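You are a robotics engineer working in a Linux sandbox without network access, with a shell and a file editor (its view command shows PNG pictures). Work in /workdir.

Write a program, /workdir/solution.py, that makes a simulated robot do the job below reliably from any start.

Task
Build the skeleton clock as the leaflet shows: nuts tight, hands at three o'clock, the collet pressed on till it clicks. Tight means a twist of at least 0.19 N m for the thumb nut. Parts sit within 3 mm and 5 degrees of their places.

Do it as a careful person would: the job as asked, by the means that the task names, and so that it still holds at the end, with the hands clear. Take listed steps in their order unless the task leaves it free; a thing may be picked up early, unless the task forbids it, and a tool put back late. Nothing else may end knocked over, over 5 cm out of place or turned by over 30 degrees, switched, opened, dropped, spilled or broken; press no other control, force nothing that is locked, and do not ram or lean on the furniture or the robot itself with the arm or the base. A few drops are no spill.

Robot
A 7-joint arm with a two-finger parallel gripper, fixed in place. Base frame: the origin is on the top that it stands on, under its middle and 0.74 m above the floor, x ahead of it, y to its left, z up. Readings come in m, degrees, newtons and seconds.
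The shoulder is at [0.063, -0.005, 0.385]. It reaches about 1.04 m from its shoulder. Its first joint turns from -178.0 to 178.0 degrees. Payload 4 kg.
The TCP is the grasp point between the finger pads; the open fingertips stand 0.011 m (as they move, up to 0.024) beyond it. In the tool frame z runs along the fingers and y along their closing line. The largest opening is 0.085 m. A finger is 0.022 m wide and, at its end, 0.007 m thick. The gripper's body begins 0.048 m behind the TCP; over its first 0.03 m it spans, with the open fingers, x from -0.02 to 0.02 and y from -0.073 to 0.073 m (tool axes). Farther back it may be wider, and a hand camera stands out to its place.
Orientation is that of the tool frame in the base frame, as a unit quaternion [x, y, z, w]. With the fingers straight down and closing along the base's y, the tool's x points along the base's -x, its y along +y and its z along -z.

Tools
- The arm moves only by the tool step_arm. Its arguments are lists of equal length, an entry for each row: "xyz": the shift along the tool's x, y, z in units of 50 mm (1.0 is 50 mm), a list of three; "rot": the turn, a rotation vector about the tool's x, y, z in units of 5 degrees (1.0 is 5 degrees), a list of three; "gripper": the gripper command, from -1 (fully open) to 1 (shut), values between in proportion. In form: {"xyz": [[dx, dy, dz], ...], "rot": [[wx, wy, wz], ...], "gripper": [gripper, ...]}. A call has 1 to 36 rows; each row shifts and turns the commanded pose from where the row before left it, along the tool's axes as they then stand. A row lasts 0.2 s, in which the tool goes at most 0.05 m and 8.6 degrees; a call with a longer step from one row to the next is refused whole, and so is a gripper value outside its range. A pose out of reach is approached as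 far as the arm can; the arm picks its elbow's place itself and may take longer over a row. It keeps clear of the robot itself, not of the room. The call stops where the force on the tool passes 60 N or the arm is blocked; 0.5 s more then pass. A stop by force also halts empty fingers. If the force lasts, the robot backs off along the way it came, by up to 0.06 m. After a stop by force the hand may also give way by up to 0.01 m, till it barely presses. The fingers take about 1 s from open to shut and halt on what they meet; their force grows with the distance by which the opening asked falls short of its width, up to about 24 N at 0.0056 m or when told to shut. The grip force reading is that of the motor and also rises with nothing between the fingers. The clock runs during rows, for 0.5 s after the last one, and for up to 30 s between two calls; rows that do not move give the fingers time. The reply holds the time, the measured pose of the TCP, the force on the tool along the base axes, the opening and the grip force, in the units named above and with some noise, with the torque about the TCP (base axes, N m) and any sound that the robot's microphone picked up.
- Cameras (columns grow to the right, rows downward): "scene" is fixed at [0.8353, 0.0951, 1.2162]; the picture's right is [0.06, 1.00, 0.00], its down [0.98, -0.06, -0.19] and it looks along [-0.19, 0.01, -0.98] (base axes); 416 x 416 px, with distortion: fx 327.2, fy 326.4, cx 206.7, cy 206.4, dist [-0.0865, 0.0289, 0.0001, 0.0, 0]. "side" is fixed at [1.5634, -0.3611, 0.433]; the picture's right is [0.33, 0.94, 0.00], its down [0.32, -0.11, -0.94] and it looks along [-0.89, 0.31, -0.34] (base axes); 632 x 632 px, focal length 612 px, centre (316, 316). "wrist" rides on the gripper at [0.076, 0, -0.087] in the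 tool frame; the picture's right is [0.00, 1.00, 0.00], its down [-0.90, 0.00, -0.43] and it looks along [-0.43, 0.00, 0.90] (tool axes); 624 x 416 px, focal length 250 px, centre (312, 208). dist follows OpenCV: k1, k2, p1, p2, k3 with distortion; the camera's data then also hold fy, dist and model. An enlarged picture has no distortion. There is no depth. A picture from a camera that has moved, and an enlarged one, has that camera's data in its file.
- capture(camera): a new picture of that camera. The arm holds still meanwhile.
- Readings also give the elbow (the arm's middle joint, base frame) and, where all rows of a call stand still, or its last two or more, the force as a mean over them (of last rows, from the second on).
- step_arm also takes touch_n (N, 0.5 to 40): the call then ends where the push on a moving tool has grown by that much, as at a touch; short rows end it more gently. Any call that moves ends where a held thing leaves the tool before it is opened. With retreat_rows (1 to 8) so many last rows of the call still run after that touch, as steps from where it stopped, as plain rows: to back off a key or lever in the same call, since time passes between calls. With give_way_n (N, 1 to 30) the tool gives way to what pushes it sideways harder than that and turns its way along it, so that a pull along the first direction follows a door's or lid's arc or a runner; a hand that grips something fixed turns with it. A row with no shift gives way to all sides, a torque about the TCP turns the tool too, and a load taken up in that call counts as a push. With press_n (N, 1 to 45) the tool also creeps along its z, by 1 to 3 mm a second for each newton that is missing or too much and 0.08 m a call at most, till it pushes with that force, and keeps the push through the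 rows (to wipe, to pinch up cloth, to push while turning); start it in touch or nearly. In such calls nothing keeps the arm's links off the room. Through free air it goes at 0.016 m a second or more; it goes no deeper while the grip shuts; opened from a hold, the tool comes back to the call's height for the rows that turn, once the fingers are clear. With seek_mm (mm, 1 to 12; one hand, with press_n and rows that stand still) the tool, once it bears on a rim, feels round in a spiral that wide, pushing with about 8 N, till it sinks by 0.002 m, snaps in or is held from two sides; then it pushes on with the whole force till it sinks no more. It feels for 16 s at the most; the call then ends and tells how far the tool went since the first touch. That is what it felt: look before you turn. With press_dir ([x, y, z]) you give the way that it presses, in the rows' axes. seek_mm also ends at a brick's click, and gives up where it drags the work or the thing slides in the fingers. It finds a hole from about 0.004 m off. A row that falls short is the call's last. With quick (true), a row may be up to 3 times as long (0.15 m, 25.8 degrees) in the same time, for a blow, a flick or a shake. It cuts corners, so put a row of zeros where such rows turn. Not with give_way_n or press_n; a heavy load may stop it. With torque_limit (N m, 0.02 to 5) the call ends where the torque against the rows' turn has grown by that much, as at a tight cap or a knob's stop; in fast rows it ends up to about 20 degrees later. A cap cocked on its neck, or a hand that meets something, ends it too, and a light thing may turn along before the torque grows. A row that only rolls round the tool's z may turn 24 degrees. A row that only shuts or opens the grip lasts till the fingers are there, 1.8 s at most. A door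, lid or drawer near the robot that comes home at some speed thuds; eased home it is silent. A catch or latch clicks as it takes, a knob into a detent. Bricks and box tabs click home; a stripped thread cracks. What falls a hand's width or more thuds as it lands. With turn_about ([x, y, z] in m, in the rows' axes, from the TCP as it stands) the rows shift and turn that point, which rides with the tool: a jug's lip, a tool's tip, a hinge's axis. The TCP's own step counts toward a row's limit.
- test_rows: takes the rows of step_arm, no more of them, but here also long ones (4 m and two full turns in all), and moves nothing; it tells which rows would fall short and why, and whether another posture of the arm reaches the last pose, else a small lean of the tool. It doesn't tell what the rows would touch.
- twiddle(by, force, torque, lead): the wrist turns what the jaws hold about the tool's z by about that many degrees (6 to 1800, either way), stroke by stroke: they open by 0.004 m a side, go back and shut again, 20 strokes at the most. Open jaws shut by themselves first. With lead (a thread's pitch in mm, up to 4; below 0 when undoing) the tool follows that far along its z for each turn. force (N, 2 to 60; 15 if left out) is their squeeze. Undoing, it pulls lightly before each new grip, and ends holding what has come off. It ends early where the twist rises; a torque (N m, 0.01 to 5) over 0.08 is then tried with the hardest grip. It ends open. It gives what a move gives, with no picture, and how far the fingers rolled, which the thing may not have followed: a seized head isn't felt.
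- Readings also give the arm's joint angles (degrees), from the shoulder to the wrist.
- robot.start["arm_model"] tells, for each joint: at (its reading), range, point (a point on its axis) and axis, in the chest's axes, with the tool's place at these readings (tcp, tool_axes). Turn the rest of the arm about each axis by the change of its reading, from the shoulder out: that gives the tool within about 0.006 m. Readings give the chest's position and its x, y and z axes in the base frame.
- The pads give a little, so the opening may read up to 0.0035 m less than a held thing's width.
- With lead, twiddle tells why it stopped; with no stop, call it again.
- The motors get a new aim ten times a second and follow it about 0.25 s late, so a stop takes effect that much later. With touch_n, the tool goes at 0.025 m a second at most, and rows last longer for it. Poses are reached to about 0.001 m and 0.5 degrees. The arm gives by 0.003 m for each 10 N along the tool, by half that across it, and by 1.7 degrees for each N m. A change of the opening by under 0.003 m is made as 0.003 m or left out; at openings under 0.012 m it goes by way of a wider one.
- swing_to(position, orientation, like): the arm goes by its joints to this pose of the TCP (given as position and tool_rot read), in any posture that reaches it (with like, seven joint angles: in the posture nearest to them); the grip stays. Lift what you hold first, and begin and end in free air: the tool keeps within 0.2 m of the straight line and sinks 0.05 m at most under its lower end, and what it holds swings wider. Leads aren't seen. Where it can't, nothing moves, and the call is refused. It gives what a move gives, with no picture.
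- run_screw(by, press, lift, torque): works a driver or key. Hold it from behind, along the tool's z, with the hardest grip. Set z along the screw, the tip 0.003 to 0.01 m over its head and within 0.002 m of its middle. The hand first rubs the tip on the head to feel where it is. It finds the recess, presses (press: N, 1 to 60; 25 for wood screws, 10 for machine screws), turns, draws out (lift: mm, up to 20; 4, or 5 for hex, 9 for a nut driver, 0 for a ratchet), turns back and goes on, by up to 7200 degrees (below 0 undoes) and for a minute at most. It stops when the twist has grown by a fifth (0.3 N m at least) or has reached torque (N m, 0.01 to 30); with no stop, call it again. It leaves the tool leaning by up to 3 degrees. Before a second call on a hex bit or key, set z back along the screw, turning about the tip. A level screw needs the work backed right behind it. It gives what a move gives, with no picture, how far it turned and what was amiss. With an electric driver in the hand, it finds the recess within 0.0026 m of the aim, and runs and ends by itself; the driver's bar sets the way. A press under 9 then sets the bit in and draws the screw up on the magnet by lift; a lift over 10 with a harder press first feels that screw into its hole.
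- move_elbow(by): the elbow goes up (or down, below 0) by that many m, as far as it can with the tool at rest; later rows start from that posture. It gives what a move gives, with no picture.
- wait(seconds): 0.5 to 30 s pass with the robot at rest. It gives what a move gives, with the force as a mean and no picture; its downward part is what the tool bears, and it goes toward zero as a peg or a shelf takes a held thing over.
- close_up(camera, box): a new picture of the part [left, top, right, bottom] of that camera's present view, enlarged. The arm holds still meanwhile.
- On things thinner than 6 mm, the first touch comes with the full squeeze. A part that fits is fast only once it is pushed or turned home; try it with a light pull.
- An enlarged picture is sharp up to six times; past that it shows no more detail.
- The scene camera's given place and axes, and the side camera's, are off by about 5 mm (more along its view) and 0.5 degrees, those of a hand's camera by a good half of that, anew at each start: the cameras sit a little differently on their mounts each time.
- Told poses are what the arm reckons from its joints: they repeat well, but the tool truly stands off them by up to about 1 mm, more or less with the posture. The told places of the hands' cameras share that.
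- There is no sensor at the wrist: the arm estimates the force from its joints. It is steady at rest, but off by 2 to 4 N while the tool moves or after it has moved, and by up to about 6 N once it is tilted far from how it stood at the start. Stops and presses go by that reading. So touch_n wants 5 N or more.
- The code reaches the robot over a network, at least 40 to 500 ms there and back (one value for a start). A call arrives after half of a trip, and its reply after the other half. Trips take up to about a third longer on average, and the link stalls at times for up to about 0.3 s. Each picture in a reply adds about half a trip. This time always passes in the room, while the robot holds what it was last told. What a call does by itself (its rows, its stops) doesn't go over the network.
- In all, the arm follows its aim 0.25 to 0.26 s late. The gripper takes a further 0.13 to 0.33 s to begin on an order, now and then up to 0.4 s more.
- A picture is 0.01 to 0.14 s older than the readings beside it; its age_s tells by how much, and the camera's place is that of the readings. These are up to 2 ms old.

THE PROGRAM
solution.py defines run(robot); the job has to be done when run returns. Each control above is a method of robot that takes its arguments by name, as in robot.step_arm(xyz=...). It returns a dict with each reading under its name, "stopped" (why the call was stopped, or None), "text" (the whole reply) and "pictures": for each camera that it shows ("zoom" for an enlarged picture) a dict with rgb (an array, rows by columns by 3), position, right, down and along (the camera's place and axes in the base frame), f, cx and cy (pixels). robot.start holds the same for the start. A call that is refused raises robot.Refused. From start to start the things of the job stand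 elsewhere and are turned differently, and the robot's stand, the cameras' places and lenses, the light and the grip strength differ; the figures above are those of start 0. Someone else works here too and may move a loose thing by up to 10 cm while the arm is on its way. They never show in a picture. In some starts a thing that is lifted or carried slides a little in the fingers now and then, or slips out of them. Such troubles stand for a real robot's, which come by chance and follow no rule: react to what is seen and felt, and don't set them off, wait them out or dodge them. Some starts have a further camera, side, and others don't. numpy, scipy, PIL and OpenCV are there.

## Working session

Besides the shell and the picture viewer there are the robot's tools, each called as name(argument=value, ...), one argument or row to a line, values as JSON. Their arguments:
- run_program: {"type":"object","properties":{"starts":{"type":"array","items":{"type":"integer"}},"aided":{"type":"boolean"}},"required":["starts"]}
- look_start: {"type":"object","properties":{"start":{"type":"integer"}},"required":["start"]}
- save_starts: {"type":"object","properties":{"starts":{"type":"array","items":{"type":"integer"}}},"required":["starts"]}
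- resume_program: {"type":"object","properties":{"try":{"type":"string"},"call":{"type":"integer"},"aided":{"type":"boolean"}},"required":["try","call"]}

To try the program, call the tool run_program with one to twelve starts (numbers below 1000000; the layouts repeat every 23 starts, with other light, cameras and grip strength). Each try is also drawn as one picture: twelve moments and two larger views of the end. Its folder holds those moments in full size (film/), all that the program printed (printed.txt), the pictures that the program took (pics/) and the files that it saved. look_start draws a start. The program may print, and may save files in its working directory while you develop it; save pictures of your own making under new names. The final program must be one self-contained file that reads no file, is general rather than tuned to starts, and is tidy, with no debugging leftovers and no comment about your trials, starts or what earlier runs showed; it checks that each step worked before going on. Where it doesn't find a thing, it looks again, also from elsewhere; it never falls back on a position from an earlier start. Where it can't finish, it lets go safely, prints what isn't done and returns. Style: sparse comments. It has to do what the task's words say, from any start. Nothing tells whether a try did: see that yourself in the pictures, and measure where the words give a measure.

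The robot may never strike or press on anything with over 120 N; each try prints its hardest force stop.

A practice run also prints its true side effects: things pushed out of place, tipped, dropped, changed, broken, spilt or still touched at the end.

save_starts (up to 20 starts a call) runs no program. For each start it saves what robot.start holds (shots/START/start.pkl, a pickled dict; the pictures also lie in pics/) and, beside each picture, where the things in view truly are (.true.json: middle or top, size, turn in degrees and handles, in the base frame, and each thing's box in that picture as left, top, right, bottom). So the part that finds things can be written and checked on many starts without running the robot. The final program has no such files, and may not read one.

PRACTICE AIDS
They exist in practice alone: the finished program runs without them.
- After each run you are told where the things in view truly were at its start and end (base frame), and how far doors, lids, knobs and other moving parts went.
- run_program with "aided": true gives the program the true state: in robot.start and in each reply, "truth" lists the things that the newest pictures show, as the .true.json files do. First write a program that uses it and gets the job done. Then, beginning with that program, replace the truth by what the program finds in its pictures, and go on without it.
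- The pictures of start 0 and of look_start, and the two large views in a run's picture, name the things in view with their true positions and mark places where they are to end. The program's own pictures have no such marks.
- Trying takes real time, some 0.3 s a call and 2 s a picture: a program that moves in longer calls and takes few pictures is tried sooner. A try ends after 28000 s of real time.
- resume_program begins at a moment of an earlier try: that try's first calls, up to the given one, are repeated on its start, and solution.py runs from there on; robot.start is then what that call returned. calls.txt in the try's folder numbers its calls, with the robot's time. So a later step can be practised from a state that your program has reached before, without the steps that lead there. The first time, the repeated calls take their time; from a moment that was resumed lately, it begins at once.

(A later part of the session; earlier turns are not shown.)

```bash
cd /workdir && ls && wc -l src/* && cat dev/build.sh && cat src/a_shapes.py
```

```text
dev
pics
runs
shots
solution.py
src
start0
tmp
  347 src/a_shapes.py
  397 src/b_vision.py
  196 src/c_arm.py
  231 src/d_plan.py
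  306 src/e_bench.py
  280 src/f_job.py
    8 src/z_run.py
 1765 total
#!/bin/sh
# build.sh '{"state":...}'  -> development build;  build.sh final -> plain build
cd /workdir; cat src/[a-z]_*.py > solution.py
if [ "$1" != final ]; then cat dev/tail.py >> solution.py; echo "${1:-{\}}" > dev/opt.json; fi
python3 -c "import ast;ast.parse(open('solution.py').read())"; wc -l solution.py
"""Builds the skeleton clock. Lengths are in mm, angles in degrees, poses are 4x4 matrices."""
from collections import Counter, namedtuple
from contextlib import suppress
from functools import cached_property, lru_cache, partial
from itertools import dropwhile, product

import cv2
import numpy as np
from scipy.spatial.transform import Rotation

cv2.setNumThreads(1)
inv, norm = np.linalg.inv, np.linalg.norm
UP = np.array([0.0, 0.0, 1.0])


# ---------------------------------------------------------------- poses

def at(x=0.0, y=0.0, z=0.0):
    T = np.eye(4)
    T[:3, 3] = x, y, z
    return T


def frame(R, p=(0, 0, 0)):
    T = at(*p)
    T[:3, :3] = R
    return T


def hinge(i, j, angle):
    T, c, s = np.eye(4), np.cos(np.radians(angle)), np.sin(np.radians(angle))
    T[i, i], T[i, j], T[j, i], T[j, j] = c, -s, s, c
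    return T


def rx(angle):
    return hinge(1, 2, angle)


def ry(angle):
    return hinge(2, 0, angle)


def rz(angle):
    return hinge(0, 1, angle)


def rotor(vector):
    return frame(Rotation.from_rotvec(vector, degrees=True).as_matrix())


def rotvec(T):
    return Rotation.from_matrix(T[:3, :3]).as_rotvec(degrees=True)


def carry(T, points):
    return np.asarray(points) @ T[:3, :3].T + T[:3, 3]


def wrap(angle, period=360):
    return (angle + period / 2) % period - period / 2


def bearing(v):
    return np.degrees(np.arctan2(v[1], v[0]))


def lean(T):
    return np.degrees(np.arccos(np.clip(T[2, 2], -1, 1)))


def yaw(T):
    return bearing((T[0, 0] + T[1, 1], T[1, 0] - T[0, 1]))


def levelled(T):
    return at(*T[:3, 3]) @ rz(yaw(T))


def midway(A, B):
    return at(*(B[:3, 3] - A[:3, 3]) / 2) @ A @ rotor(rotvec(inv(A) @ B) / 2)


def flat(v):
    return norm(np.asarray(v)[..., :2], axis=-1)


def spaced(a, b, gap, least=1):
    n = max(least, round(norm(np.subtract(b, a)) / gap))
    return a + np.outer((np.arange(n) + 0.5) / n, np.subtract(b, a))


def circle(n):
    angles = (np.arange(n) + 0.5) * 2 * np.pi / n
    return np.c_[np.cos(angles), np.sin(angles), np.zeros(n)]


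# ---------------------------------------------------------------- shapes

class Shape:
    """A body of turned and extruded pieces: its edges, its bulk and points on its skin.

    grain is the size of a pixel at which it is searched for, tint weighs log(r, g, b) so that
    its tinted pieces stand out, and period is the turn about z after which it looks the same.
    """
    SKIN = 0.12

    def __init__(self, grain, tint, period=360, pitch=1.4):
        self.grain, self.tint, self.period, self.pitch = grain, tint, period, pitch
        self.edges, self.walls, self.cloud = np.zeros((0, 8)), np.zeros((0, 5)), np.zeros((0, 4))
        self.tubes, self.blocks = np.zeros((0, 6)), []

    def add_edges(self, points, tangents, pixels=(0, 99)):
        """pixels is the range of pixel sizes at which these edges show."""
        rows = np.c_[points, np.broadcast_to(tangents, points.shape), np.tile(pixels, (len(points), 1))]
        self.edges = np.r_[self.edges, rows]

    def add_skin(self, points, tinted):
        self.cloud = np.r_[self.cloud, np.c_[points, np.full(len(points), tinted)]]

    def lathe(self, profile, centre=(0, 0), bore=0.0, tinted=True, teeth=0.0):
        """Adds a turned piece; the profile lists (r, z) from its foot round the outside to its top."""
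        e, widest = self.SKIN, max(r for r, z in profile)
        for r, z in profile:
            if r:
                ring = circle(max(12, round(2 * np.pi * r / self.pitch)))
                self.add_edges(ring * r + (*centre, z), np.cross(UP, ring), (teeth * (r == widest), r / 2.5))
        for (r0, z0), (r1, z1) in zip(profile, profile[1:]):
            for r, z in np.r_[[(r1, z1)], spaced((r0, z0), (r1, z1), self.pitch)]:
                self.add_skin(circle(max(4, round(6 * r / self.pitch))) * r + (*centre, z), tinted)
            if z1 - z0 > 1:
                self.tubes = np.r_[self.tubes, [(*centre, bore and bore + e, min(r0, r1) - e, z0 + e, z1 - e)]]
                if not teeth:
                    heights = spaced((r0, z0), (r1, z1), self.pitch, least=3)
                    self.walls = np.r_[self.walls, [(*centre, z, r, (r1 - r0) / (z1 - z0)) for r, z in heights]]
        return self

    def block(self, outline, z0, z1):
        """Adds the bulk of a convex outline that runs anticlockwise."""
        sides = np.roll(outline, -1, 0) - outline
        out = np.c_[sides[:, 1], -sides[:, 0]] / norm(sides, axis=1)[:, None]
        normals = np.r_[np.c_[out, np.zeros(len(out))], [UP, -UP]]
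        self.blocks.append((normals, np.r_[(out * outline).sum(1), z1, -z0] - self.SKIN))
        return normals[:-2, :2], (out * outline).sum(1)

    def slab(self, outline, z0, z1, tinted=True, seams=()):
        outline = np.array(outline, float)
        normals, offsets = self.block(outline, z0, z1)
        gap = self.pitch
        for i, (a, b) in enumerate(zip(outline, np.roll(outline, -1, 0))):
            for z in (z0, z1):
                self.add_skin(np.r_[[(*a, z)], spaced((*a, z), (*b, z), gap)], tinted)
                if i not in seams:
                    self.add_edges(spaced((*a, z), (*b, z), self.pitch), (*(b - a) / norm(b - a), 0))
        grid = np.mgrid[tuple(slice(a, b, gap) for a, b in zip(outline.min(0), outline.max(0)))].reshape(2, -1).T
        grid = grid[(grid @ normals.T < offsets).all(1)]
        self.add_skin(np.c_[grid, np.full(len(grid), z1)], tinted)
        return self

    def bar(self, a, b, half, z0, z1, tinted=True, seams=(1, 3)):
        a, b = np.array(a, float), np.array(b, float)
        side = np.array([b[1] - a[1], a[0] - b[0]]) * half / norm(b - a)
        return self.slab([a + side, b + side, b - side, a - side], z0, z1, tinted, seams)

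    def finish(self):
        """Drops the edges that are buried where two pieces join."""
        P, e = self.edges[:, :3], 3 * self.SKIN
        x, y, inner, outer, z0, z1 = self.tubes.T
        r = np.hypot(P[:, :1] - x, P[:, 1:2] - y)
        level = (P[:, 2:] > z0 - e) & (P[:, 2:] < z1 + e)
        joined = (level & (r > inner + e) & (r < outer - e) & (r > 0.8 * outer)).any(1)
        for normals, offsets in self.blocks:
            slack = P @ normals.T - offsets
            joined |= (slack[:, :-2] < -e).all(1) & (slack[:, -2:] < e).all(1) & ~self.in_bore(r, level)
        self.edges = self.edges[~joined]
        low, high = self.cloud[:, :3].min(0), self.cloud[:, :3].max(0)
        self.middle, self.painted = (low + high) / 2, self.cloud[self.cloud[:, 3] > 0, :3]
        self.radius = norm(self.cloud[:, :3] - self.middle, axis=1).max()
        return self

    def in_bore(self, r, level):
        return (level & (self.tubes[:, 2] > 0) & (r < self.tubes[:, 2] + 1.2)).any(1)

    def outline(self, eye, pixel):
        """The points and tangents of the edges and silhouettes that show from eye at that pixel size."""
        stride = max(1, round(1.6 * pixel / self.pitch))
        walls = self.walls[self.walls[:, 3] > 2.5 * pixel][::stride]
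        edges = self.edges[(self.edges[:, 6] <= pixel) & (pixel < self.edges[:, 7])][::stride]
        x, y, z, r, slope = walls.T
        cosine = (r + slope * (eye[2] - z)) / np.hypot(eye[0] - x, eye[1] - y)
        spread, toward = np.arccos(np.clip(cosine, -1, 1)), np.arctan2(eye[1] - y, eye[0] - x)
        keep = np.tile(np.abs(cosine) < 0.97, 2)
        angle = np.r_[toward + spread, toward - spread][keep]
        x, y, z, r, slope = np.tile(walls, (2, 1))[keep].T
        rim = np.c_[x + r * np.cos(angle), y + r * np.sin(angle), z]
        along = np.cross(np.c_[np.cos(angle), np.sin(angle), -slope], rim - eye)
        points = np.r_[edges[:, :3], rim]
        tangents = np.r_[edges[:, 3:6], along / norm(along, axis=1)[:, None]]
        shown = ~self.hides(points, eye, pixel)
        return points[shown], tangents[shown]

    def hides(self, P, eye, pixel=0.0):
        D = eye - P + 1e-9
        x, y, inner, outer, z0, z1 = self.tubes[self.tubes[:, 3] > 2 * pixel].T
        qx, qy, dx, dy = P[:, :1] - x, P[:, 1:2] - y, D[:, :1], D[:, 1:2]
        a, b, c = dx * dx + dy * dy, qx * dx + qy * dy, qx * qx + qy * qy
        root = np.sqrt(np.maximum(b * b - a * (c - outer ** 2), 0))
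        t0, t1 = (z0 - P[:, 2:]) / D[:, 2:], (z1 - P[:, 2:]) / D[:, 2:]
        lo = np.maximum(np.maximum(np.minimum(t0, t1), 0), (-b - root) / a)
        hi = np.minimum(np.minimum(np.maximum(t0, t1), 1), (-b + root) / a)
        hidden = ((lo < hi) & (np.maximum((a * lo + 2 * b) * lo, (a * hi + 2 * b) * hi) + c > inner ** 2)).any(1)
        for normals, offsets in self.blocks:
            rate = normals @ D.T + 1e-12
            t = (offsets[:, None] - normals @ P.T) / rate
            hidden |= np.where(rate < 0, t, 0).max(0, initial=0) < np.where(rate > 0, t, 1).min(0, initial=1)
        return hidden


# ---------------------------------------------------------------- the kit

BRASS, BLUE, GREY = (1.0, 0, -1.0), (-1.0, 0, 1.0), (2.0, -4.0, 2.0)
DARK, WHITE = (-0.55,) * 3, (0.8,) * 3
STUDS = [(-58, 90), (58, 90), (-58, -80), (58, -80)]
CENTRE, BARREL, THIRD, ESCAPE, ANCHOR, POST = (0, 0), (0, -44), (23.8, 30.6), (0, 54.8), (0, 90), (0, 140)
SLATE_TOP, PLATE_TOP, TRAY_TOP = 16.0, 68.0, 9.0


def sleeve(r, height, mouth=3.1, bevel=0.6):
    return [(mouth, 0), (r - bevel, 0), (r, bevel), (r, height - bevel), (r - bevel, height), (mouth, height)]


def washer(inner, outer, z0, z1):
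    return [(inner, z0), (outer, z0), (outer, z1), (inner, z1)]


def slate_shape():
    s = Shape(7.0, DARK, pitch=2.5)
    right = [(75.5, -99.2), (75.5, 113), (33.4, 167.8), (20.6, 172.6)]
    s.slab(right + [(-x, y) for x, y in right[::-1]], 0, 15.1)
    for spot in STUDS:
        s.lathe([(2.8, 16), (2.8, 67.5)], spot, tinted=False)
        s.lathe([(2.95, 67.5), (2.95, 78), (2, 79)], spot, tinted=False)
    for spot, top in ((CENTRE, 108), (BARREL, 77), (THIRD, 71), (ESCAPE, 71), (ANCHOR, 71), (POST, 68)):
        s.lathe([(1.95, 16), (1.95, top - 1.7), (1, top)], spot, tinted=False)
    return s.lathe([(7.3, 16), (7.3, 34), (0, 34)], POST, tinted=False).finish()


def gear_shape(inner, outer, z, tint, drum=False):
    s = Shape(1.2, tint, period=72).lathe(sleeve(6, 47), bore=2.3, tinted=False)
    s.lathe(washer(inner, outer + 0.7, z, z + 3), bore=inner, teeth=0.7)
    for angle in range(0, 360, 72):
        s.bar(*carry(rz(angle), [(6, 0, 0), (inner, 0, 0)])[:, :2], 1.8, z, z + 3)
    if drum:
        s.lathe(washer(0, 26.8, 1.3, 13.3))
    return s.finish()


def escape_shape():
    s = gear_shape(14.6, 20, 30.5, None)
    tooth = [(16, 19.5), (23, 19.6), (30, 22), (34, 19.5)]
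    for angle in range(0, 360, 18):
        corners = [carry(rz(angle + a), (r, 0, 33.8)) for a, r in tooth]
        for a, b in zip(corners, corners[1:]):
            s.add_edges(spaced(a, b, s.pitch), (b - a) / norm(b - a), (0, 0.7))
    return s


def anchor_shape():
    s = Shape(1.2, BLUE).lathe(sleeve(6, 47), bore=2.3, tinted=False)
    for side in (-1, 1):
        s.bar((side * 5, -2), (side * 22.7, -8.8), 2.35, 30.5, 33.5)
        s.bar((side * 22.7, -6.8), (side * 22.4, -21.6), 2.3, 30.5, 33.5, seams=(3,))
    return s.finish()


def hand_shape(root, wide, half, tip):
    s = Shape(1.2, BLUE).lathe(sleeve(7, 10), bore=2.3).bar((0, 6.5), (0, root + 2), 1.8, 0, 1.5)
    return s.slab([(0, root), (half, wide), (0, tip), (-half, wide)], 0, 1.5).finish()


def ring_shape():
    s = Shape(3.3, WHITE, pitch=2.0).lathe(washer(50.7, 69, 7.4, 10.5), bore=50.7)
    s.lathe(sleeve(9, 10.2), bore=2.3, tinted=False).lathe(sleeve(7.5, 10.2), BARREL, 2.3, tinted=False)
    for a, b in (((8.5, 0), (50.7, 0)), ((-8.5, 0), (-50.7, 0)), ((0, -8.5), (0, -37))):
        s.bar(a, b, 3, 7.5, 9.5, tinted=False)
    return s.finish()


def plate_shape():
    s = Shape(3.3, BRASS, pitch=2.0)
    for spot in STUDS:
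        s.lathe(washer(4.1, 9, 0, 4), spot, 3.4)
    for spot in (CENTRE, BARREL, THIRD, ESCAPE, ANCHOR):
        s.lathe(washer(2.8, 8.5, 0, 4), spot, 2.6)
    a, b, c, d = STUDS
    for ends in ((a, b), (c, d), (a, c), (b, d)):
        s.bar(*ends, 5.6, 0, 4)
    return s.bar((0, -80), ANCHOR, 6, 0, 4).bar((0, 30.6), (58, 30.6), 6, 0, 4).finish()


def pillar_shape():
    half = [(4.2, 0), (7.9, 0), (7.9, 5.1), (6.4, 5.3), (6.4, 19.8), (7.9, 24)]
    return Shape(1.0, BRASS, period=0).lathe(half + [(r, 48 - z) for r, z in half[-2::-1]], bore=3.35).finish()


def nut_shape():
    profile = [(4.1, 0), (6.7, 0), *washer(6.7, 12.4, 3, 11.1), (6.1, 11.7), (4.1, 11.7)]
    return Shape(1.0, BRASS, period=0).lathe(profile, bore=3.1).finish()


def bell_shape():
    s = Shape(1.0, None, period=0).lathe([(24, 0), (25.7, 0.5), (25.2, 5), (23, 10.5), (19, 15), (12.5, 18.5), (7, 20)])
    angles = np.radians(np.linspace(2, 74, 44))
    r, z = 25.7 * np.cos(angles) ** 0.87, 20.5 * np.sin(angles) ** 0.87
    s.edges, s.walls = s.edges[s.edges[:, 2] < 1], np.c_[0 * r, 0 * r, z, r, np.gradient(r, z)]
    return s.lathe([(7, 20), (7, 27.4), (6.35, 28), (3.25, 28)], bore=2.3).finish()


def collet_shape():
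    return Shape(0.8, BRASS, period=0, pitch=1.0).lathe([(3.1, 0), (6.9, 0), (6.9, 8.2), (6.2, 11.3), (0, 12.2)]).finish()


def tray_shape():
    s = Shape(8.0, GREY, period=180, pitch=4.0)
    return s.slab([(137, -160), (137, 160), (-137, 160), (-137, -160)], 0, TRAY_TOP).finish()


def leaflet_shape():
    s = Shape(12.0, WHITE, pitch=9.0)
    corners = carry(rx(60), [(-214, 0, 0), (214, 0, 0), (214, 304, 0), (-214, 304, 0)])
    for a, b in zip(corners, np.roll(corners, -1, 0)):
        s.add_edges(spaced(a, b, s.pitch), (b - a) / norm(b - a))
    for start in np.linspace(corners[0], corners[3], 36):
        s.add_skin(np.linspace(start, start + (428, 0, 0), 50), True)
    return s.finish()


SHAPES = {
    'slate': slate_shape(), 'leaflet': leaflet_shape(), 'tray': tray_shape(),
    'plate': plate_shape(), 'ring': ring_shape(),
    'barrel': gear_shape(29.5, 35, 13.8, BRASS, drum=True), 'copper gear': gear_shape(24.5, 30, 20.5, BRASS),
    'brass gear': gear_shape(19.5, 25, 25.5, BRASS), 'escape gear': escape_shape(),
    'anchor': anchor_shape(), 'bell': bell_shape(),
    'hour hand': hand_shape(20.9, 27, 6.5, 38), 'minute hand': hand_shape(42.8, 48.9, 3.9, 60),
    'pillar': pillar_shape(), 'nut': nut_shape(), 'collet': collet_shape(),
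    'peg': Shape(0.6, None, period=0, pitch=0.7).lathe([(1.9, 0), (1.9, 12.5), (1, 14)]).finish(),
}
```

```bash
cd /workdir && cat src/b_vision.py
```

```text
# ---------------------------------------------------------------- seeing

class Picture:
    """A picture with its camera; blockers are the (shape, pose) pairs known to stand in view."""

    def __init__(self, rgb, f, centre, T, blockers=()):
        self.rgb, self.f, self.centre, self.T, self.blockers = rgb, f, np.array(centre, float), T, list(blockers)
        self.sizes, self.tints, self.claimed = {}, {}, np.zeros(rgb.shape[:2], bool)

    @classmethod
    def taken(cls, shot):
        u, _, v = np.linalg.svd(np.array([shot['right'], shot['down'], shot['along']]).T)
        T = frame(u @ v, 1000 * np.array(shot['position']))
        return cls(shot['rgb'], shot['f'], (shot['cx'] - 0.5, shot['cy'] - 0.5), T)

    def project(self, points):
        q = (np.asarray(points) - self.T[:3, 3]) @ self.T[:3, :3]
        return q[..., :2] / np.maximum(q[..., 2:], 1) * self.f + self.centre

    def depth(self, points):
        return (np.asarray(points) - self.T[:3, 3]) @ self.T[:3, 2]

    def meet(self, uv, height):
        """Where a pixel's ray comes down to that height."""
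        ray = self.T[:3, :3] @ (*(uv - self.centre) / self.f, 1)
        return self.T[:3, 3] + ray * (height - self.T[2, 3]) / min(ray[2], -0.05)

    def value(self, image, points):
        uv = self.project(points)
        u, v = np.round(uv * self.shows(uv)[:, None]).astype(int).T
        return image[v, u] * self.shows(uv)

    def copy(self):
        return Picture(self.rgb, self.f, self.centre, self.T, self.blockers)

    def shows(self, uv, rim=3):
        return ((uv >= rim) & (uv < np.array(self.rgb.shape[1::-1]) - rim - 1)).all(-1)

    def scaled(self, point, grain):
        """The picture shrunk so that a pixel is about grain wide at point."""
        k = min(0, round(3 * np.log2(max(self.depth(point), 30) / self.f / grain)))
        if k not in self.sizes:
            scale = 2 ** (k / 3)
            rgb = cv2.resize(self.rgb, None, fx=scale, fy=scale, interpolation=cv2.INTER_AREA)
            self.sizes[k] = Picture(rgb, self.f * scale, (self.centre + 0.5) * scale - 0.5, self.T)
            self.sizes[k].blank(self.claimed)
        self.sizes[k].T, self.sizes[k].blockers = self.T, self.blockers
        return self.sizes[k]

    def blank(self, mask):
        if mask.any():
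            self.claimed |= cv2.resize(np.uint8(mask), self.rgb.shape[1::-1], interpolation=cv2.INTER_NEAREST) > 0
            for view in self.sizes.values():
                view.blank(self.claimed)

    def claim(self, shape, T):
        """Takes the pixels of a thing that is found out of later searches."""
        view = self.scaled(carry(T, shape.middle), shape.pitch * 0.7)
        self.blank(cv2.dilate(view.stencil(carry(T, shape.cloud[:, :3])), np.ones((5, 5) if shape.pitch < 3 else (2, 2), np.uint8)))

    def claim_hull(self, points):
        hull = cv2.convexHull(np.int32(np.clip(self.project(points), -9999, 9999)))
        self.blank(cv2.fillConvexPoly(np.zeros(self.claimed.shape, np.uint8), hull, 1))

    @cached_property
    def tone(self):
        """Colours with the shadows lifted and the hues weighed up."""
        tone = cv2.GaussianBlur(16 * np.sqrt(self.rgb + np.float32(10)), (0, 0), 0.8)
        return (1.22 * tone - 0.64 * tone.mean(2, keepdims=True)).astype(np.float32)

    @property
    def gradients(self):
        return cv2.Sobel(self.tone, -1, 1, 0, scale=1 / 8), cv2.Sobel(self.tone, -1, 0, 1, scale=1 / 8)

    @cached_property
    def field(self):
        """The doubled direction of the edge at each pixel, of length 1 where it is plain."""
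        gx, gy = self.gradients
        xx, yy, xy = (gx * gx).sum(2), (gy * gy).sum(2), (gx * gy).sum(2)
        return cv2.GaussianBlur(np.dstack([xx - yy, 2 * xy]) / (xx + yy + 4)[..., None], (0, 0), 0.9)

    def tinted(self, tint):
        if tint not in self.tints:
            level = np.log(self.rgb + np.float32(8)) @ np.float32(tint)
            usual = np.median(level[::4, ::4][~self.claimed[::4, ::4]] if not self.claimed[::4, ::4].all() else level)
            hued = tint in (BRASS, BLUE)
            self.tints[tint] = np.clip((level - np.clip(usual, -0.2, 0.2) - 0.2) / 0.45, 0, 1) if hued else level - usual
        return self.tints[tint]

    def outline(self, shape, T):
        """The shape's visible edge points, with their pixels and their normals in the picture."""
        eye = self.T[:3, 3]
        points, tangents = shape.outline(carry(inv(T), eye), self.depth(T[:3, 3]) / self.f)
        points = carry(T, points)
        uv = self.project(points)
        step = self.project(points + 0.1 * tangents @ T[:3, :3].T) - uv
        length = norm(step, axis=1)
        keep = self.shows(uv) & (length * self.depth(points) > 0.025 * self.f)
        for other, where in self.blockers:
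            if other is not shape or norm(where[:3, 3] - T[:3, 3]) > shape.radius:
                keep[keep] = ~other.hides(carry(inv(where), points[keep]), carry(inv(where), eye))
        return points[keep], uv[keep], step[keep, ::-1] * (-1, 1) / length[keep, None]

    def nearest_edges(self, uv, normals, spread):
        """For each point, the distance along its normal to the likeliest edge, and a weight."""
        reach = np.arange(-int(3 * spread) - 3, int(3 * spread) + 4)
        line = uv[:, None] + reach[:, None] * normals[:, None]
        aside = normals[:, None, ::-1] * (1, -1)
        profile = sum(cv2.remap(self.tone, np.float32(line + k * aside), None, cv2.INTER_LINEAR,
                                borderMode=cv2.BORDER_REPLICATE) for k in (-1.5, 0, 1.5)) / 3
        slope = norm(profile[:, 2:] - profile[:, :-2], axis=2) / 2
        a, b, c = slope[:, :-2], slope[:, 1:-1], slope[:, 2:]
        peak = (b >= a) & (b > c)
        offset = reach[2:-2] + peak * 0.5 * (a - c) / np.minimum(a - 2 * b + c, -1e-6)
        weight = peak * b * b / (b * b + 4) * np.exp(-0.5 * (offset / spread) ** 2)
        best = np.arange(len(uv)), weight.argmax(1)
        return offset[best], weight[best]

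    def stencil(self, points, corner=(0, 0), size=None):
        """The pixels that these skin points cover, in a window of the picture."""
        mask = np.zeros(size or self.rgb.shape[:2], np.uint8)
        u, v = np.round(self.project(points) - corner).astype(int).T
        inside = (u >= 0) & (v >= 0) & (u < mask.shape[1]) & (v < mask.shape[0])
        mask[v[inside], u[inside]] = 1
        return cv2.morphologyEx(mask, cv2.MORPH_CLOSE, np.ones((3, 3), np.uint8))


def window(image, corner, size):
    (u, v), (h, w) = corner, size
    part = np.zeros((h, w, *image.shape[2:]), image.dtype)
    seen = image[max(v, 0):max(v + h, 0), max(u, 0):max(u + w, 0)]
    part[max(-v, 0):max(-v, 0) + seen.shape[0], max(-u, 0):max(-u, 0) + seen.shape[1]] = seen
    return part


def likeness(view, shape, T, slide):
    """How well the picture shows the shape at T, for each shift of up to slide pixels."""
    points, uv, normals = view.outline(shape, T)
    if len(points) < 12:
        return np.zeros((2 * slide + 1, 2 * slide + 1))
    corner = np.floor(uv.min(0)).astype(int) - 5
    size = tuple(np.ceil(uv.max(0) - corner).astype(int)[::-1] + 6)
    area = corner - slide, np.add(size, 2 * slide)
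    pattern = np.zeros((*size, 2), np.float32)
    u, v = np.round(uv - corner).astype(int).T
    pattern[v, u] = np.c_[normals[:, 0] ** 2 - normals[:, 1] ** 2, 2 * normals.prod(1)]
    pattern /= max(pattern.any(2).sum(), 25)
    free = ~window(view.claimed, *area)
    edges = cv2.matchTemplate(window(view.field, *area) * free[..., None], pattern, cv2.TM_CCORR)
    if shape.tint is None:
        return 1.3 * edges
    inside = view.stencil(carry(T, shape.painted), corner, size)
    halo = cv2.dilate(inside, np.ones((11, 11), np.uint8)) - cv2.dilate(inside, np.ones((3, 3), np.uint8))
    pattern = np.float32(inside / max(inside.sum(), 1) - halo / max(halo.sum(), 1))
    contrast = cv2.matchTemplate(window(view.tinted(shape.tint), *area) * free, pattern, cv2.TM_CCORR)
    return 0.9 * edges + 0.5 * np.clip(contrast, -1, 1)


def search(picture, shape, poses, reach, coarse=1.0):
    """Slides each pose up to reach across the table; gives (score, pose), best first."""
    found = []
    for T in poses:
        middle = carry(T, shape.middle)
        view = picture.scaled(middle, shape.grain * coarse)
        slide = int(reach * view.f / max(view.depth(middle), 30)) + 1
        scores = likeness(view, shape, T, slide)
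        v, u = np.unravel_index(scores.argmax(), scores.shape)
        moved = view.meet(view.project(middle) + (u - slide, v - slide), middle[2])
        found.append((float(scores[v, u]), at(*moved - middle) @ T))
    return sorted(found, key=lambda pair: -pair[0])


def rate(pictures, shape, T):
    views = [picture.scaled(carry(T, shape.middle), shape.grain * 0.5) for picture in pictures]
    return float(np.mean([likeness(view, shape, T, 0).max() for view in views]))


def freedom(shifts, turns, T=np.eye(4)):
    """The motions that a fit may make, by their likely sizes along and about the axes of T."""
    return np.kron(np.eye(2), T[:3, :3]) * np.r_[shifts, np.radians(turns)]


FLAT = freedom((10, 10, 0.01), (0.001, 0.001, 8))
UPRIGHT = freedom((10, 10, 6), (0.05, 0.05, 8))
TIPPED = freedom((10, 10, 0.01), (15, 15, 15))
LOOSE = freedom((10, 10, 8), (15, 15, 15))


def fit(pictures, shape, T, free, first=None, last=0.25, mount=None):
    """Draws the shape's edges onto those in the pictures, at pixel sizes from first down to last.
    With mount, the freedom of the camera on its mount, the pictures' cameras are corrected too."""
    first = first or shape.grain
    last = min(first, max(last, min(picture.depth(T[:3, 3]) / picture.f for picture in pictures)))
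    basis = np.zeros((12, 12))
    basis[:6, :6], basis[6:, 6:] = free, 0 if mount is None else mount
    total = np.zeros(12)
    for pixel in np.geomspace(first, last, 1 + int(np.ceil(np.log2(first / last) - 0.2))):
        for spread in (2.0, 1.3, 1.0):
            middle = carry(T, shape.middle)
            H, b = np.eye(12), -total
            for picture in pictures:
                view = picture.scaled(middle, pixel)
                points, uv, normals = view.outline(shape, T)
                if len(points):
                    offset, weight = view.nearest_edges(uv, normals, spread)
                    R, eye = view.T[:3, :3], view.T[:3, 3]
                    g = np.c_[normals * view.f, -(normals * (uv - view.centre)).sum(1)] @ R.T / view.depth(points)[:, None]
                    J = np.c_[g, np.cross(points - middle, g), -g @ R, -np.cross(points - eye, g) @ R] @ basis
                    weight = weight / (3 * spread ** 2)
                    H, b = H + J.T @ (J * weight[:, None]), b + J.T @ (weight * offset)
            x = np.linalg.solve(H, b)
            total, step = total + x, basis @ x
            T = at(*middle + step[:3]) @ rotor(np.degrees(step[3:6])) @ at(*-middle) @ T
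            if mount is not None:
                for picture in pictures:
                    picture.T = picture.T @ at(*step[6:9]) @ rotor(np.degrees(step[9:]))
    return T


def spins(shape, coarse):
    step = np.degrees(2.5 * shape.grain * coarse / shape.radius)
    return np.arange(0, shape.period, step) if shape.period else [0]


def standing(shape, spot, coarse=1.0):
    """Upright poses at every turn that looks different, with the middle over spot."""
    return [at(*spot) @ rz(a) @ at(*-shape.middle * (1, 1, 0)) for a in spins(shape, coarse)]


@lru_cache(maxsize=None)
def low_attitudes(shape, coarse):
    poses = []
    for tilt in range(15, 181, 15):
        for spin in spins(shape, coarse):
            T = ry(tilt) @ rz(spin) @ at(*-shape.middle)
            T = at(z=-carry(T, shape.cloud[::3, :3])[:, 2].min()) @ T
            count = max(1, round(24 * np.sin(np.radians(tilt))))
            poses += [rz(a) @ T @ rz(-a * (shape.period < 360)) for a in np.arange(count) * 360 / count]
    heights = np.array([carry(T, shape.middle)[2] for T in poses])
    return np.array(poses)[heights < max(0.55 * shape.radius, heights.min() + 8)]


def tumbled(shape, spot, coarse=1.0):
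    """Poses in the attitudes that a fallen thing may rest in."""
    return at(*spot) @ low_attitudes(shape, coarse)


def stitched(tiles):
    """One picture from enlarged parts of a fixed camera's view."""
    corners = np.array([np.round(-tile.centre) for tile in tiles]).astype(int)
    size = corners.max(0) - corners.min(0) + tiles[0].rgb.shape[1::-1]
    whole = Picture(np.zeros((size[1], size[0], 3), np.uint8), tiles[0].f, -corners.min(0), tiles[0].T)
    for tile in tiles:
        k = tile.f / whole.f
        back = np.c_[k * np.eye(2), tile.centre - k * whole.centre]
        cv2.warpAffine(tile.rgb, back, tuple(size), whole.rgb, cv2.INTER_LINEAR | cv2.WARP_INVERSE_MAP,
                       cv2.BORDER_TRANSPARENT)
    return whole


def promising(picture, shape, spot, reach):
    """Whether there is anything of the shape's colour around spot that is not yet accounted for."""
    view = picture.scaled(spot, shape.grain)
    if view.depth(spot) < 30:
        return False
    half = int((reach + 3) * view.f / view.depth(spot)) + 1
    area = np.round(view.project(spot + shape.middle[2] * UP)).astype(int) - half, (2 * half, 2 * half)
    if shape.tint is None:
        marks = norm(window(view.field, *area), axis=2) > 0.5
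    else:
        marks = window(view.tinted(shape.tint), *area) > (0.8 if shape.tint in (BRASS, BLUE) else 0.3)
    return (marks & ~window(view.claimed, *area)).sum() > 30


def plain(name):
    """The score from which a thing of this kind counts as seen."""
    return 0.6 if SHAPES[name].tint else 0.33


def likeliest(picture, name, spot, reach, fallen):
    """The score and the pose of what is most like that kind of thing near spot."""
    shape, spot, rated = SHAPES[name], np.array(spot), [(0, None)]
    if not promising(picture, shape, spot, reach):
        return rated[0]
    poses = standing(shape, spot)
    if name == 'leaflet':
        ray = (picture.T[:3, 3] - spot) / norm(picture.T[:3, 3] - spot)
        poses = [T for T in poses if (T @ rx(60))[:3, 2] @ ray > 0.25]
    trials = [(pair, FLAT, 1.0) for pair in search(picture, shape, poses, reach + 2)[:2]]
    if fallen and trials and shape.radius < 50:
        trials += [(pair, TIPPED, 1.6) for pair in search(picture, shape, tumbled(shape, spot, 1.8), reach + 2, 1.4)[:4]]
    for (score, T), free, coarse in trials:
        if score > 0.5 * plain(name):
            T = fit([picture], shape, T, free, shape.grain * coarse, shape.grain / 3)
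            skin = carry(T, shape.cloud[::9, :3])
            score = rate([picture], shape, T) * picture.shows(picture.project(skin)).mean() - 0.05 * (free is TIPPED)
            if shape.tint is None:
                score -= 0.15 * (free is TIPPED) + 0.6 * picture.value(picture.tinted(BRASS), skin).mean()
            rated.append((score, T))
    return max(rated, key=lambda pair: pair[0])


def grid_cells(picture, names, centre, radius):
    """Where to look for upright things within radius of centre: (name, spot, reach, weight)."""
    grid = at(centre[0], centre[1], 7) @ rz(bearing(picture.T[:2, 0]))
    for name in sorted(set(names)):
        reach = int(np.clip(35 * SHAPES[name].grain, 35, 160))
        count = (radius + reach - 1) // (2 * reach)
        for x, y in 2 * reach * (np.indices((2 * count + 1,) * 2).reshape(2, -1).T - count):
            if np.hypot(x, y) < radius + reach:
                yield name, tuple(carry(grid, (x, y, 0))), reach, 1.0


def busy_cells(picture, names, centre, radius):
    """Where to look for things however they lie: the unclaimed patches that are richest in corners."""
    view = picture.scaled(centre, 1.3)
    gx, gy = view.gradients
    xx, yy, xy = (cv2.GaussianBlur(a.sum(2) * ~view.claimed, (0, 0), 2) for a in (gx * gx, gy * gy, gx * gy))
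    corners = np.sqrt(np.maximum((xx + yy) / 2 - np.hypot((xx - yy) / 2, xy), 0))
    busy, peaks = cv2.GaussianBlur(corners * ~view.claimed, (0, 0), 7), []
    while names and len(peaks) < 6 and busy.max() > 1:
        v, u = np.unravel_index(busy.argmax(), busy.shape)
        spot = view.meet(np.array([u, v]), 22) - 15 * UP
        if flat(spot - centre) < radius:
            peaks.append(busy[v, u])
            for name in sorted(set(names)):
                yield name, tuple(spot), 24, (peaks[-1] / peaks[0]) ** (0.2 if SHAPES[name].tint else 1)
        cv2.circle(busy, (int(u), int(v)), 20, 0, -1)


def discover(picture, names, cells, surplus, fallen=False):
    """Finds things of these kinds in the cells, the plainest first: (score, name, pose)."""
    def evidence(cell):
        return (cells[cell][0] * cell[3] - plain(cell[0]) - surplus) * np.sqrt(SHAPES[cell[0]].radius)

    cells, names, found = {cell: likeliest(picture, *cell[:3], fallen) for cell in cells}, list(names), []
    while cells and evidence(max(cells, key=evidence)) > 0:
        name = max(cells, key=evidence)[0]
        score, T = cells[max(cells, key=evidence)]
        found.append((score, name, T))
        names.remove(name)
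        picture.claim(SHAPES[name], T)
        for cell, (_, other) in list(cells.items()):
            if cell[0] not in names:
                del cells[cell]
            elif other is not None and flat(other[:, 3] - T[:, 3]) < SHAPES[name].radius + SHAPES[cell[0]].radius + 30:
                cells[cell] = likeliest(picture, *cell[:3], fallen)
    return found


def upright_near(picture, shape, spot, reach):
    coarse = min(1, 2.5 / shape.grain)
    T = search(picture, shape, standing(shape, spot, coarse), reach, coarse)[0][1]
    return fit([picture], shape, T, FLAT, shape.grain * coarse, 0.5)


def fallen_near(picture, shape, spot, reach):
    """The few likeliest poses of a thing that has fallen over near spot."""
    poses = []
    for _, T in search(picture, shape, tumbled(shape, spot, 1.8), reach, 1.4):
        if len(poses) < 5 and all(T[:3, 2] @ other[:3, 2] < 0.9 for other in poses):
            poses.append(T)
    return [fit([picture], shape, T, TIPPED, 1.6 * shape.grain, 0.5) for T in poses]


def triangulate(pictures, shape, T):
    """The pose near T on which views from several sides agree."""
    middle = carry(T, shape.middle)
    A, b = 0.01 * np.eye(3), 0.01 * middle
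    for picture in pictures:
        eye = picture.T[:3, 3]
        ray = carry(search(picture, shape, [T], 14, 0.7)[0][1], shape.middle) - eye
        across = np.eye(3) - np.outer(ray, ray) / (ray @ ray)
        A, b = A + across, b + across @ eye
    T = fit(pictures, shape, at(*np.linalg.solve(A, b) - middle) @ T, LOOSE, 0.7 * shape.grain)
    if lean(T) < np.degrees(1.3 / shape.radius) + 1:
        T = fit(pictures, shape, levelled(T), UPRIGHT, 0.5)
    return T


def table_mask(picture, slate):
    """The pixels of the table's own colour, and those within its outline."""
    view = picture.scaled(slate[:3, 3], 5)
    colour = np.log(view.rgb + np.float32(8))
    hue = colour - colour.mean(2, keepdims=True)
    uv = view.project(carry(slate, circle(60) * (100, 165, 0) + (0, 36, 0)))
    u, v = np.round(uv[view.shows(uv)]).astype(int).T
    alike = np.uint8(norm(hue - np.median(hue[v, u], axis=0), axis=2) < 0.09)
    alike = cv2.morphologyEx(alike, cv2.MORPH_OPEN, np.ones((5, 5), np.uint8))
    _, labels, stats, _ = cv2.connectedComponentsWithStats(cv2.dilate(alike, np.ones((9, 9), np.uint8)))
    within = np.ones_like(alike)
    if len(stats) > 1:
        hull = cv2.convexHull(cv2.findNonZero(np.uint8(labels == 1 + stats[1:, cv2.CC_STAT_AREA].argmax())))
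        within = cv2.fillConvexPoly(0 * alike, hull, 1)
    return [cv2.resize(mask, picture.rgb.shape[1::-1], interpolation=cv2.INTER_NEAREST) > 0 for mask in (alike & within, within)]
```

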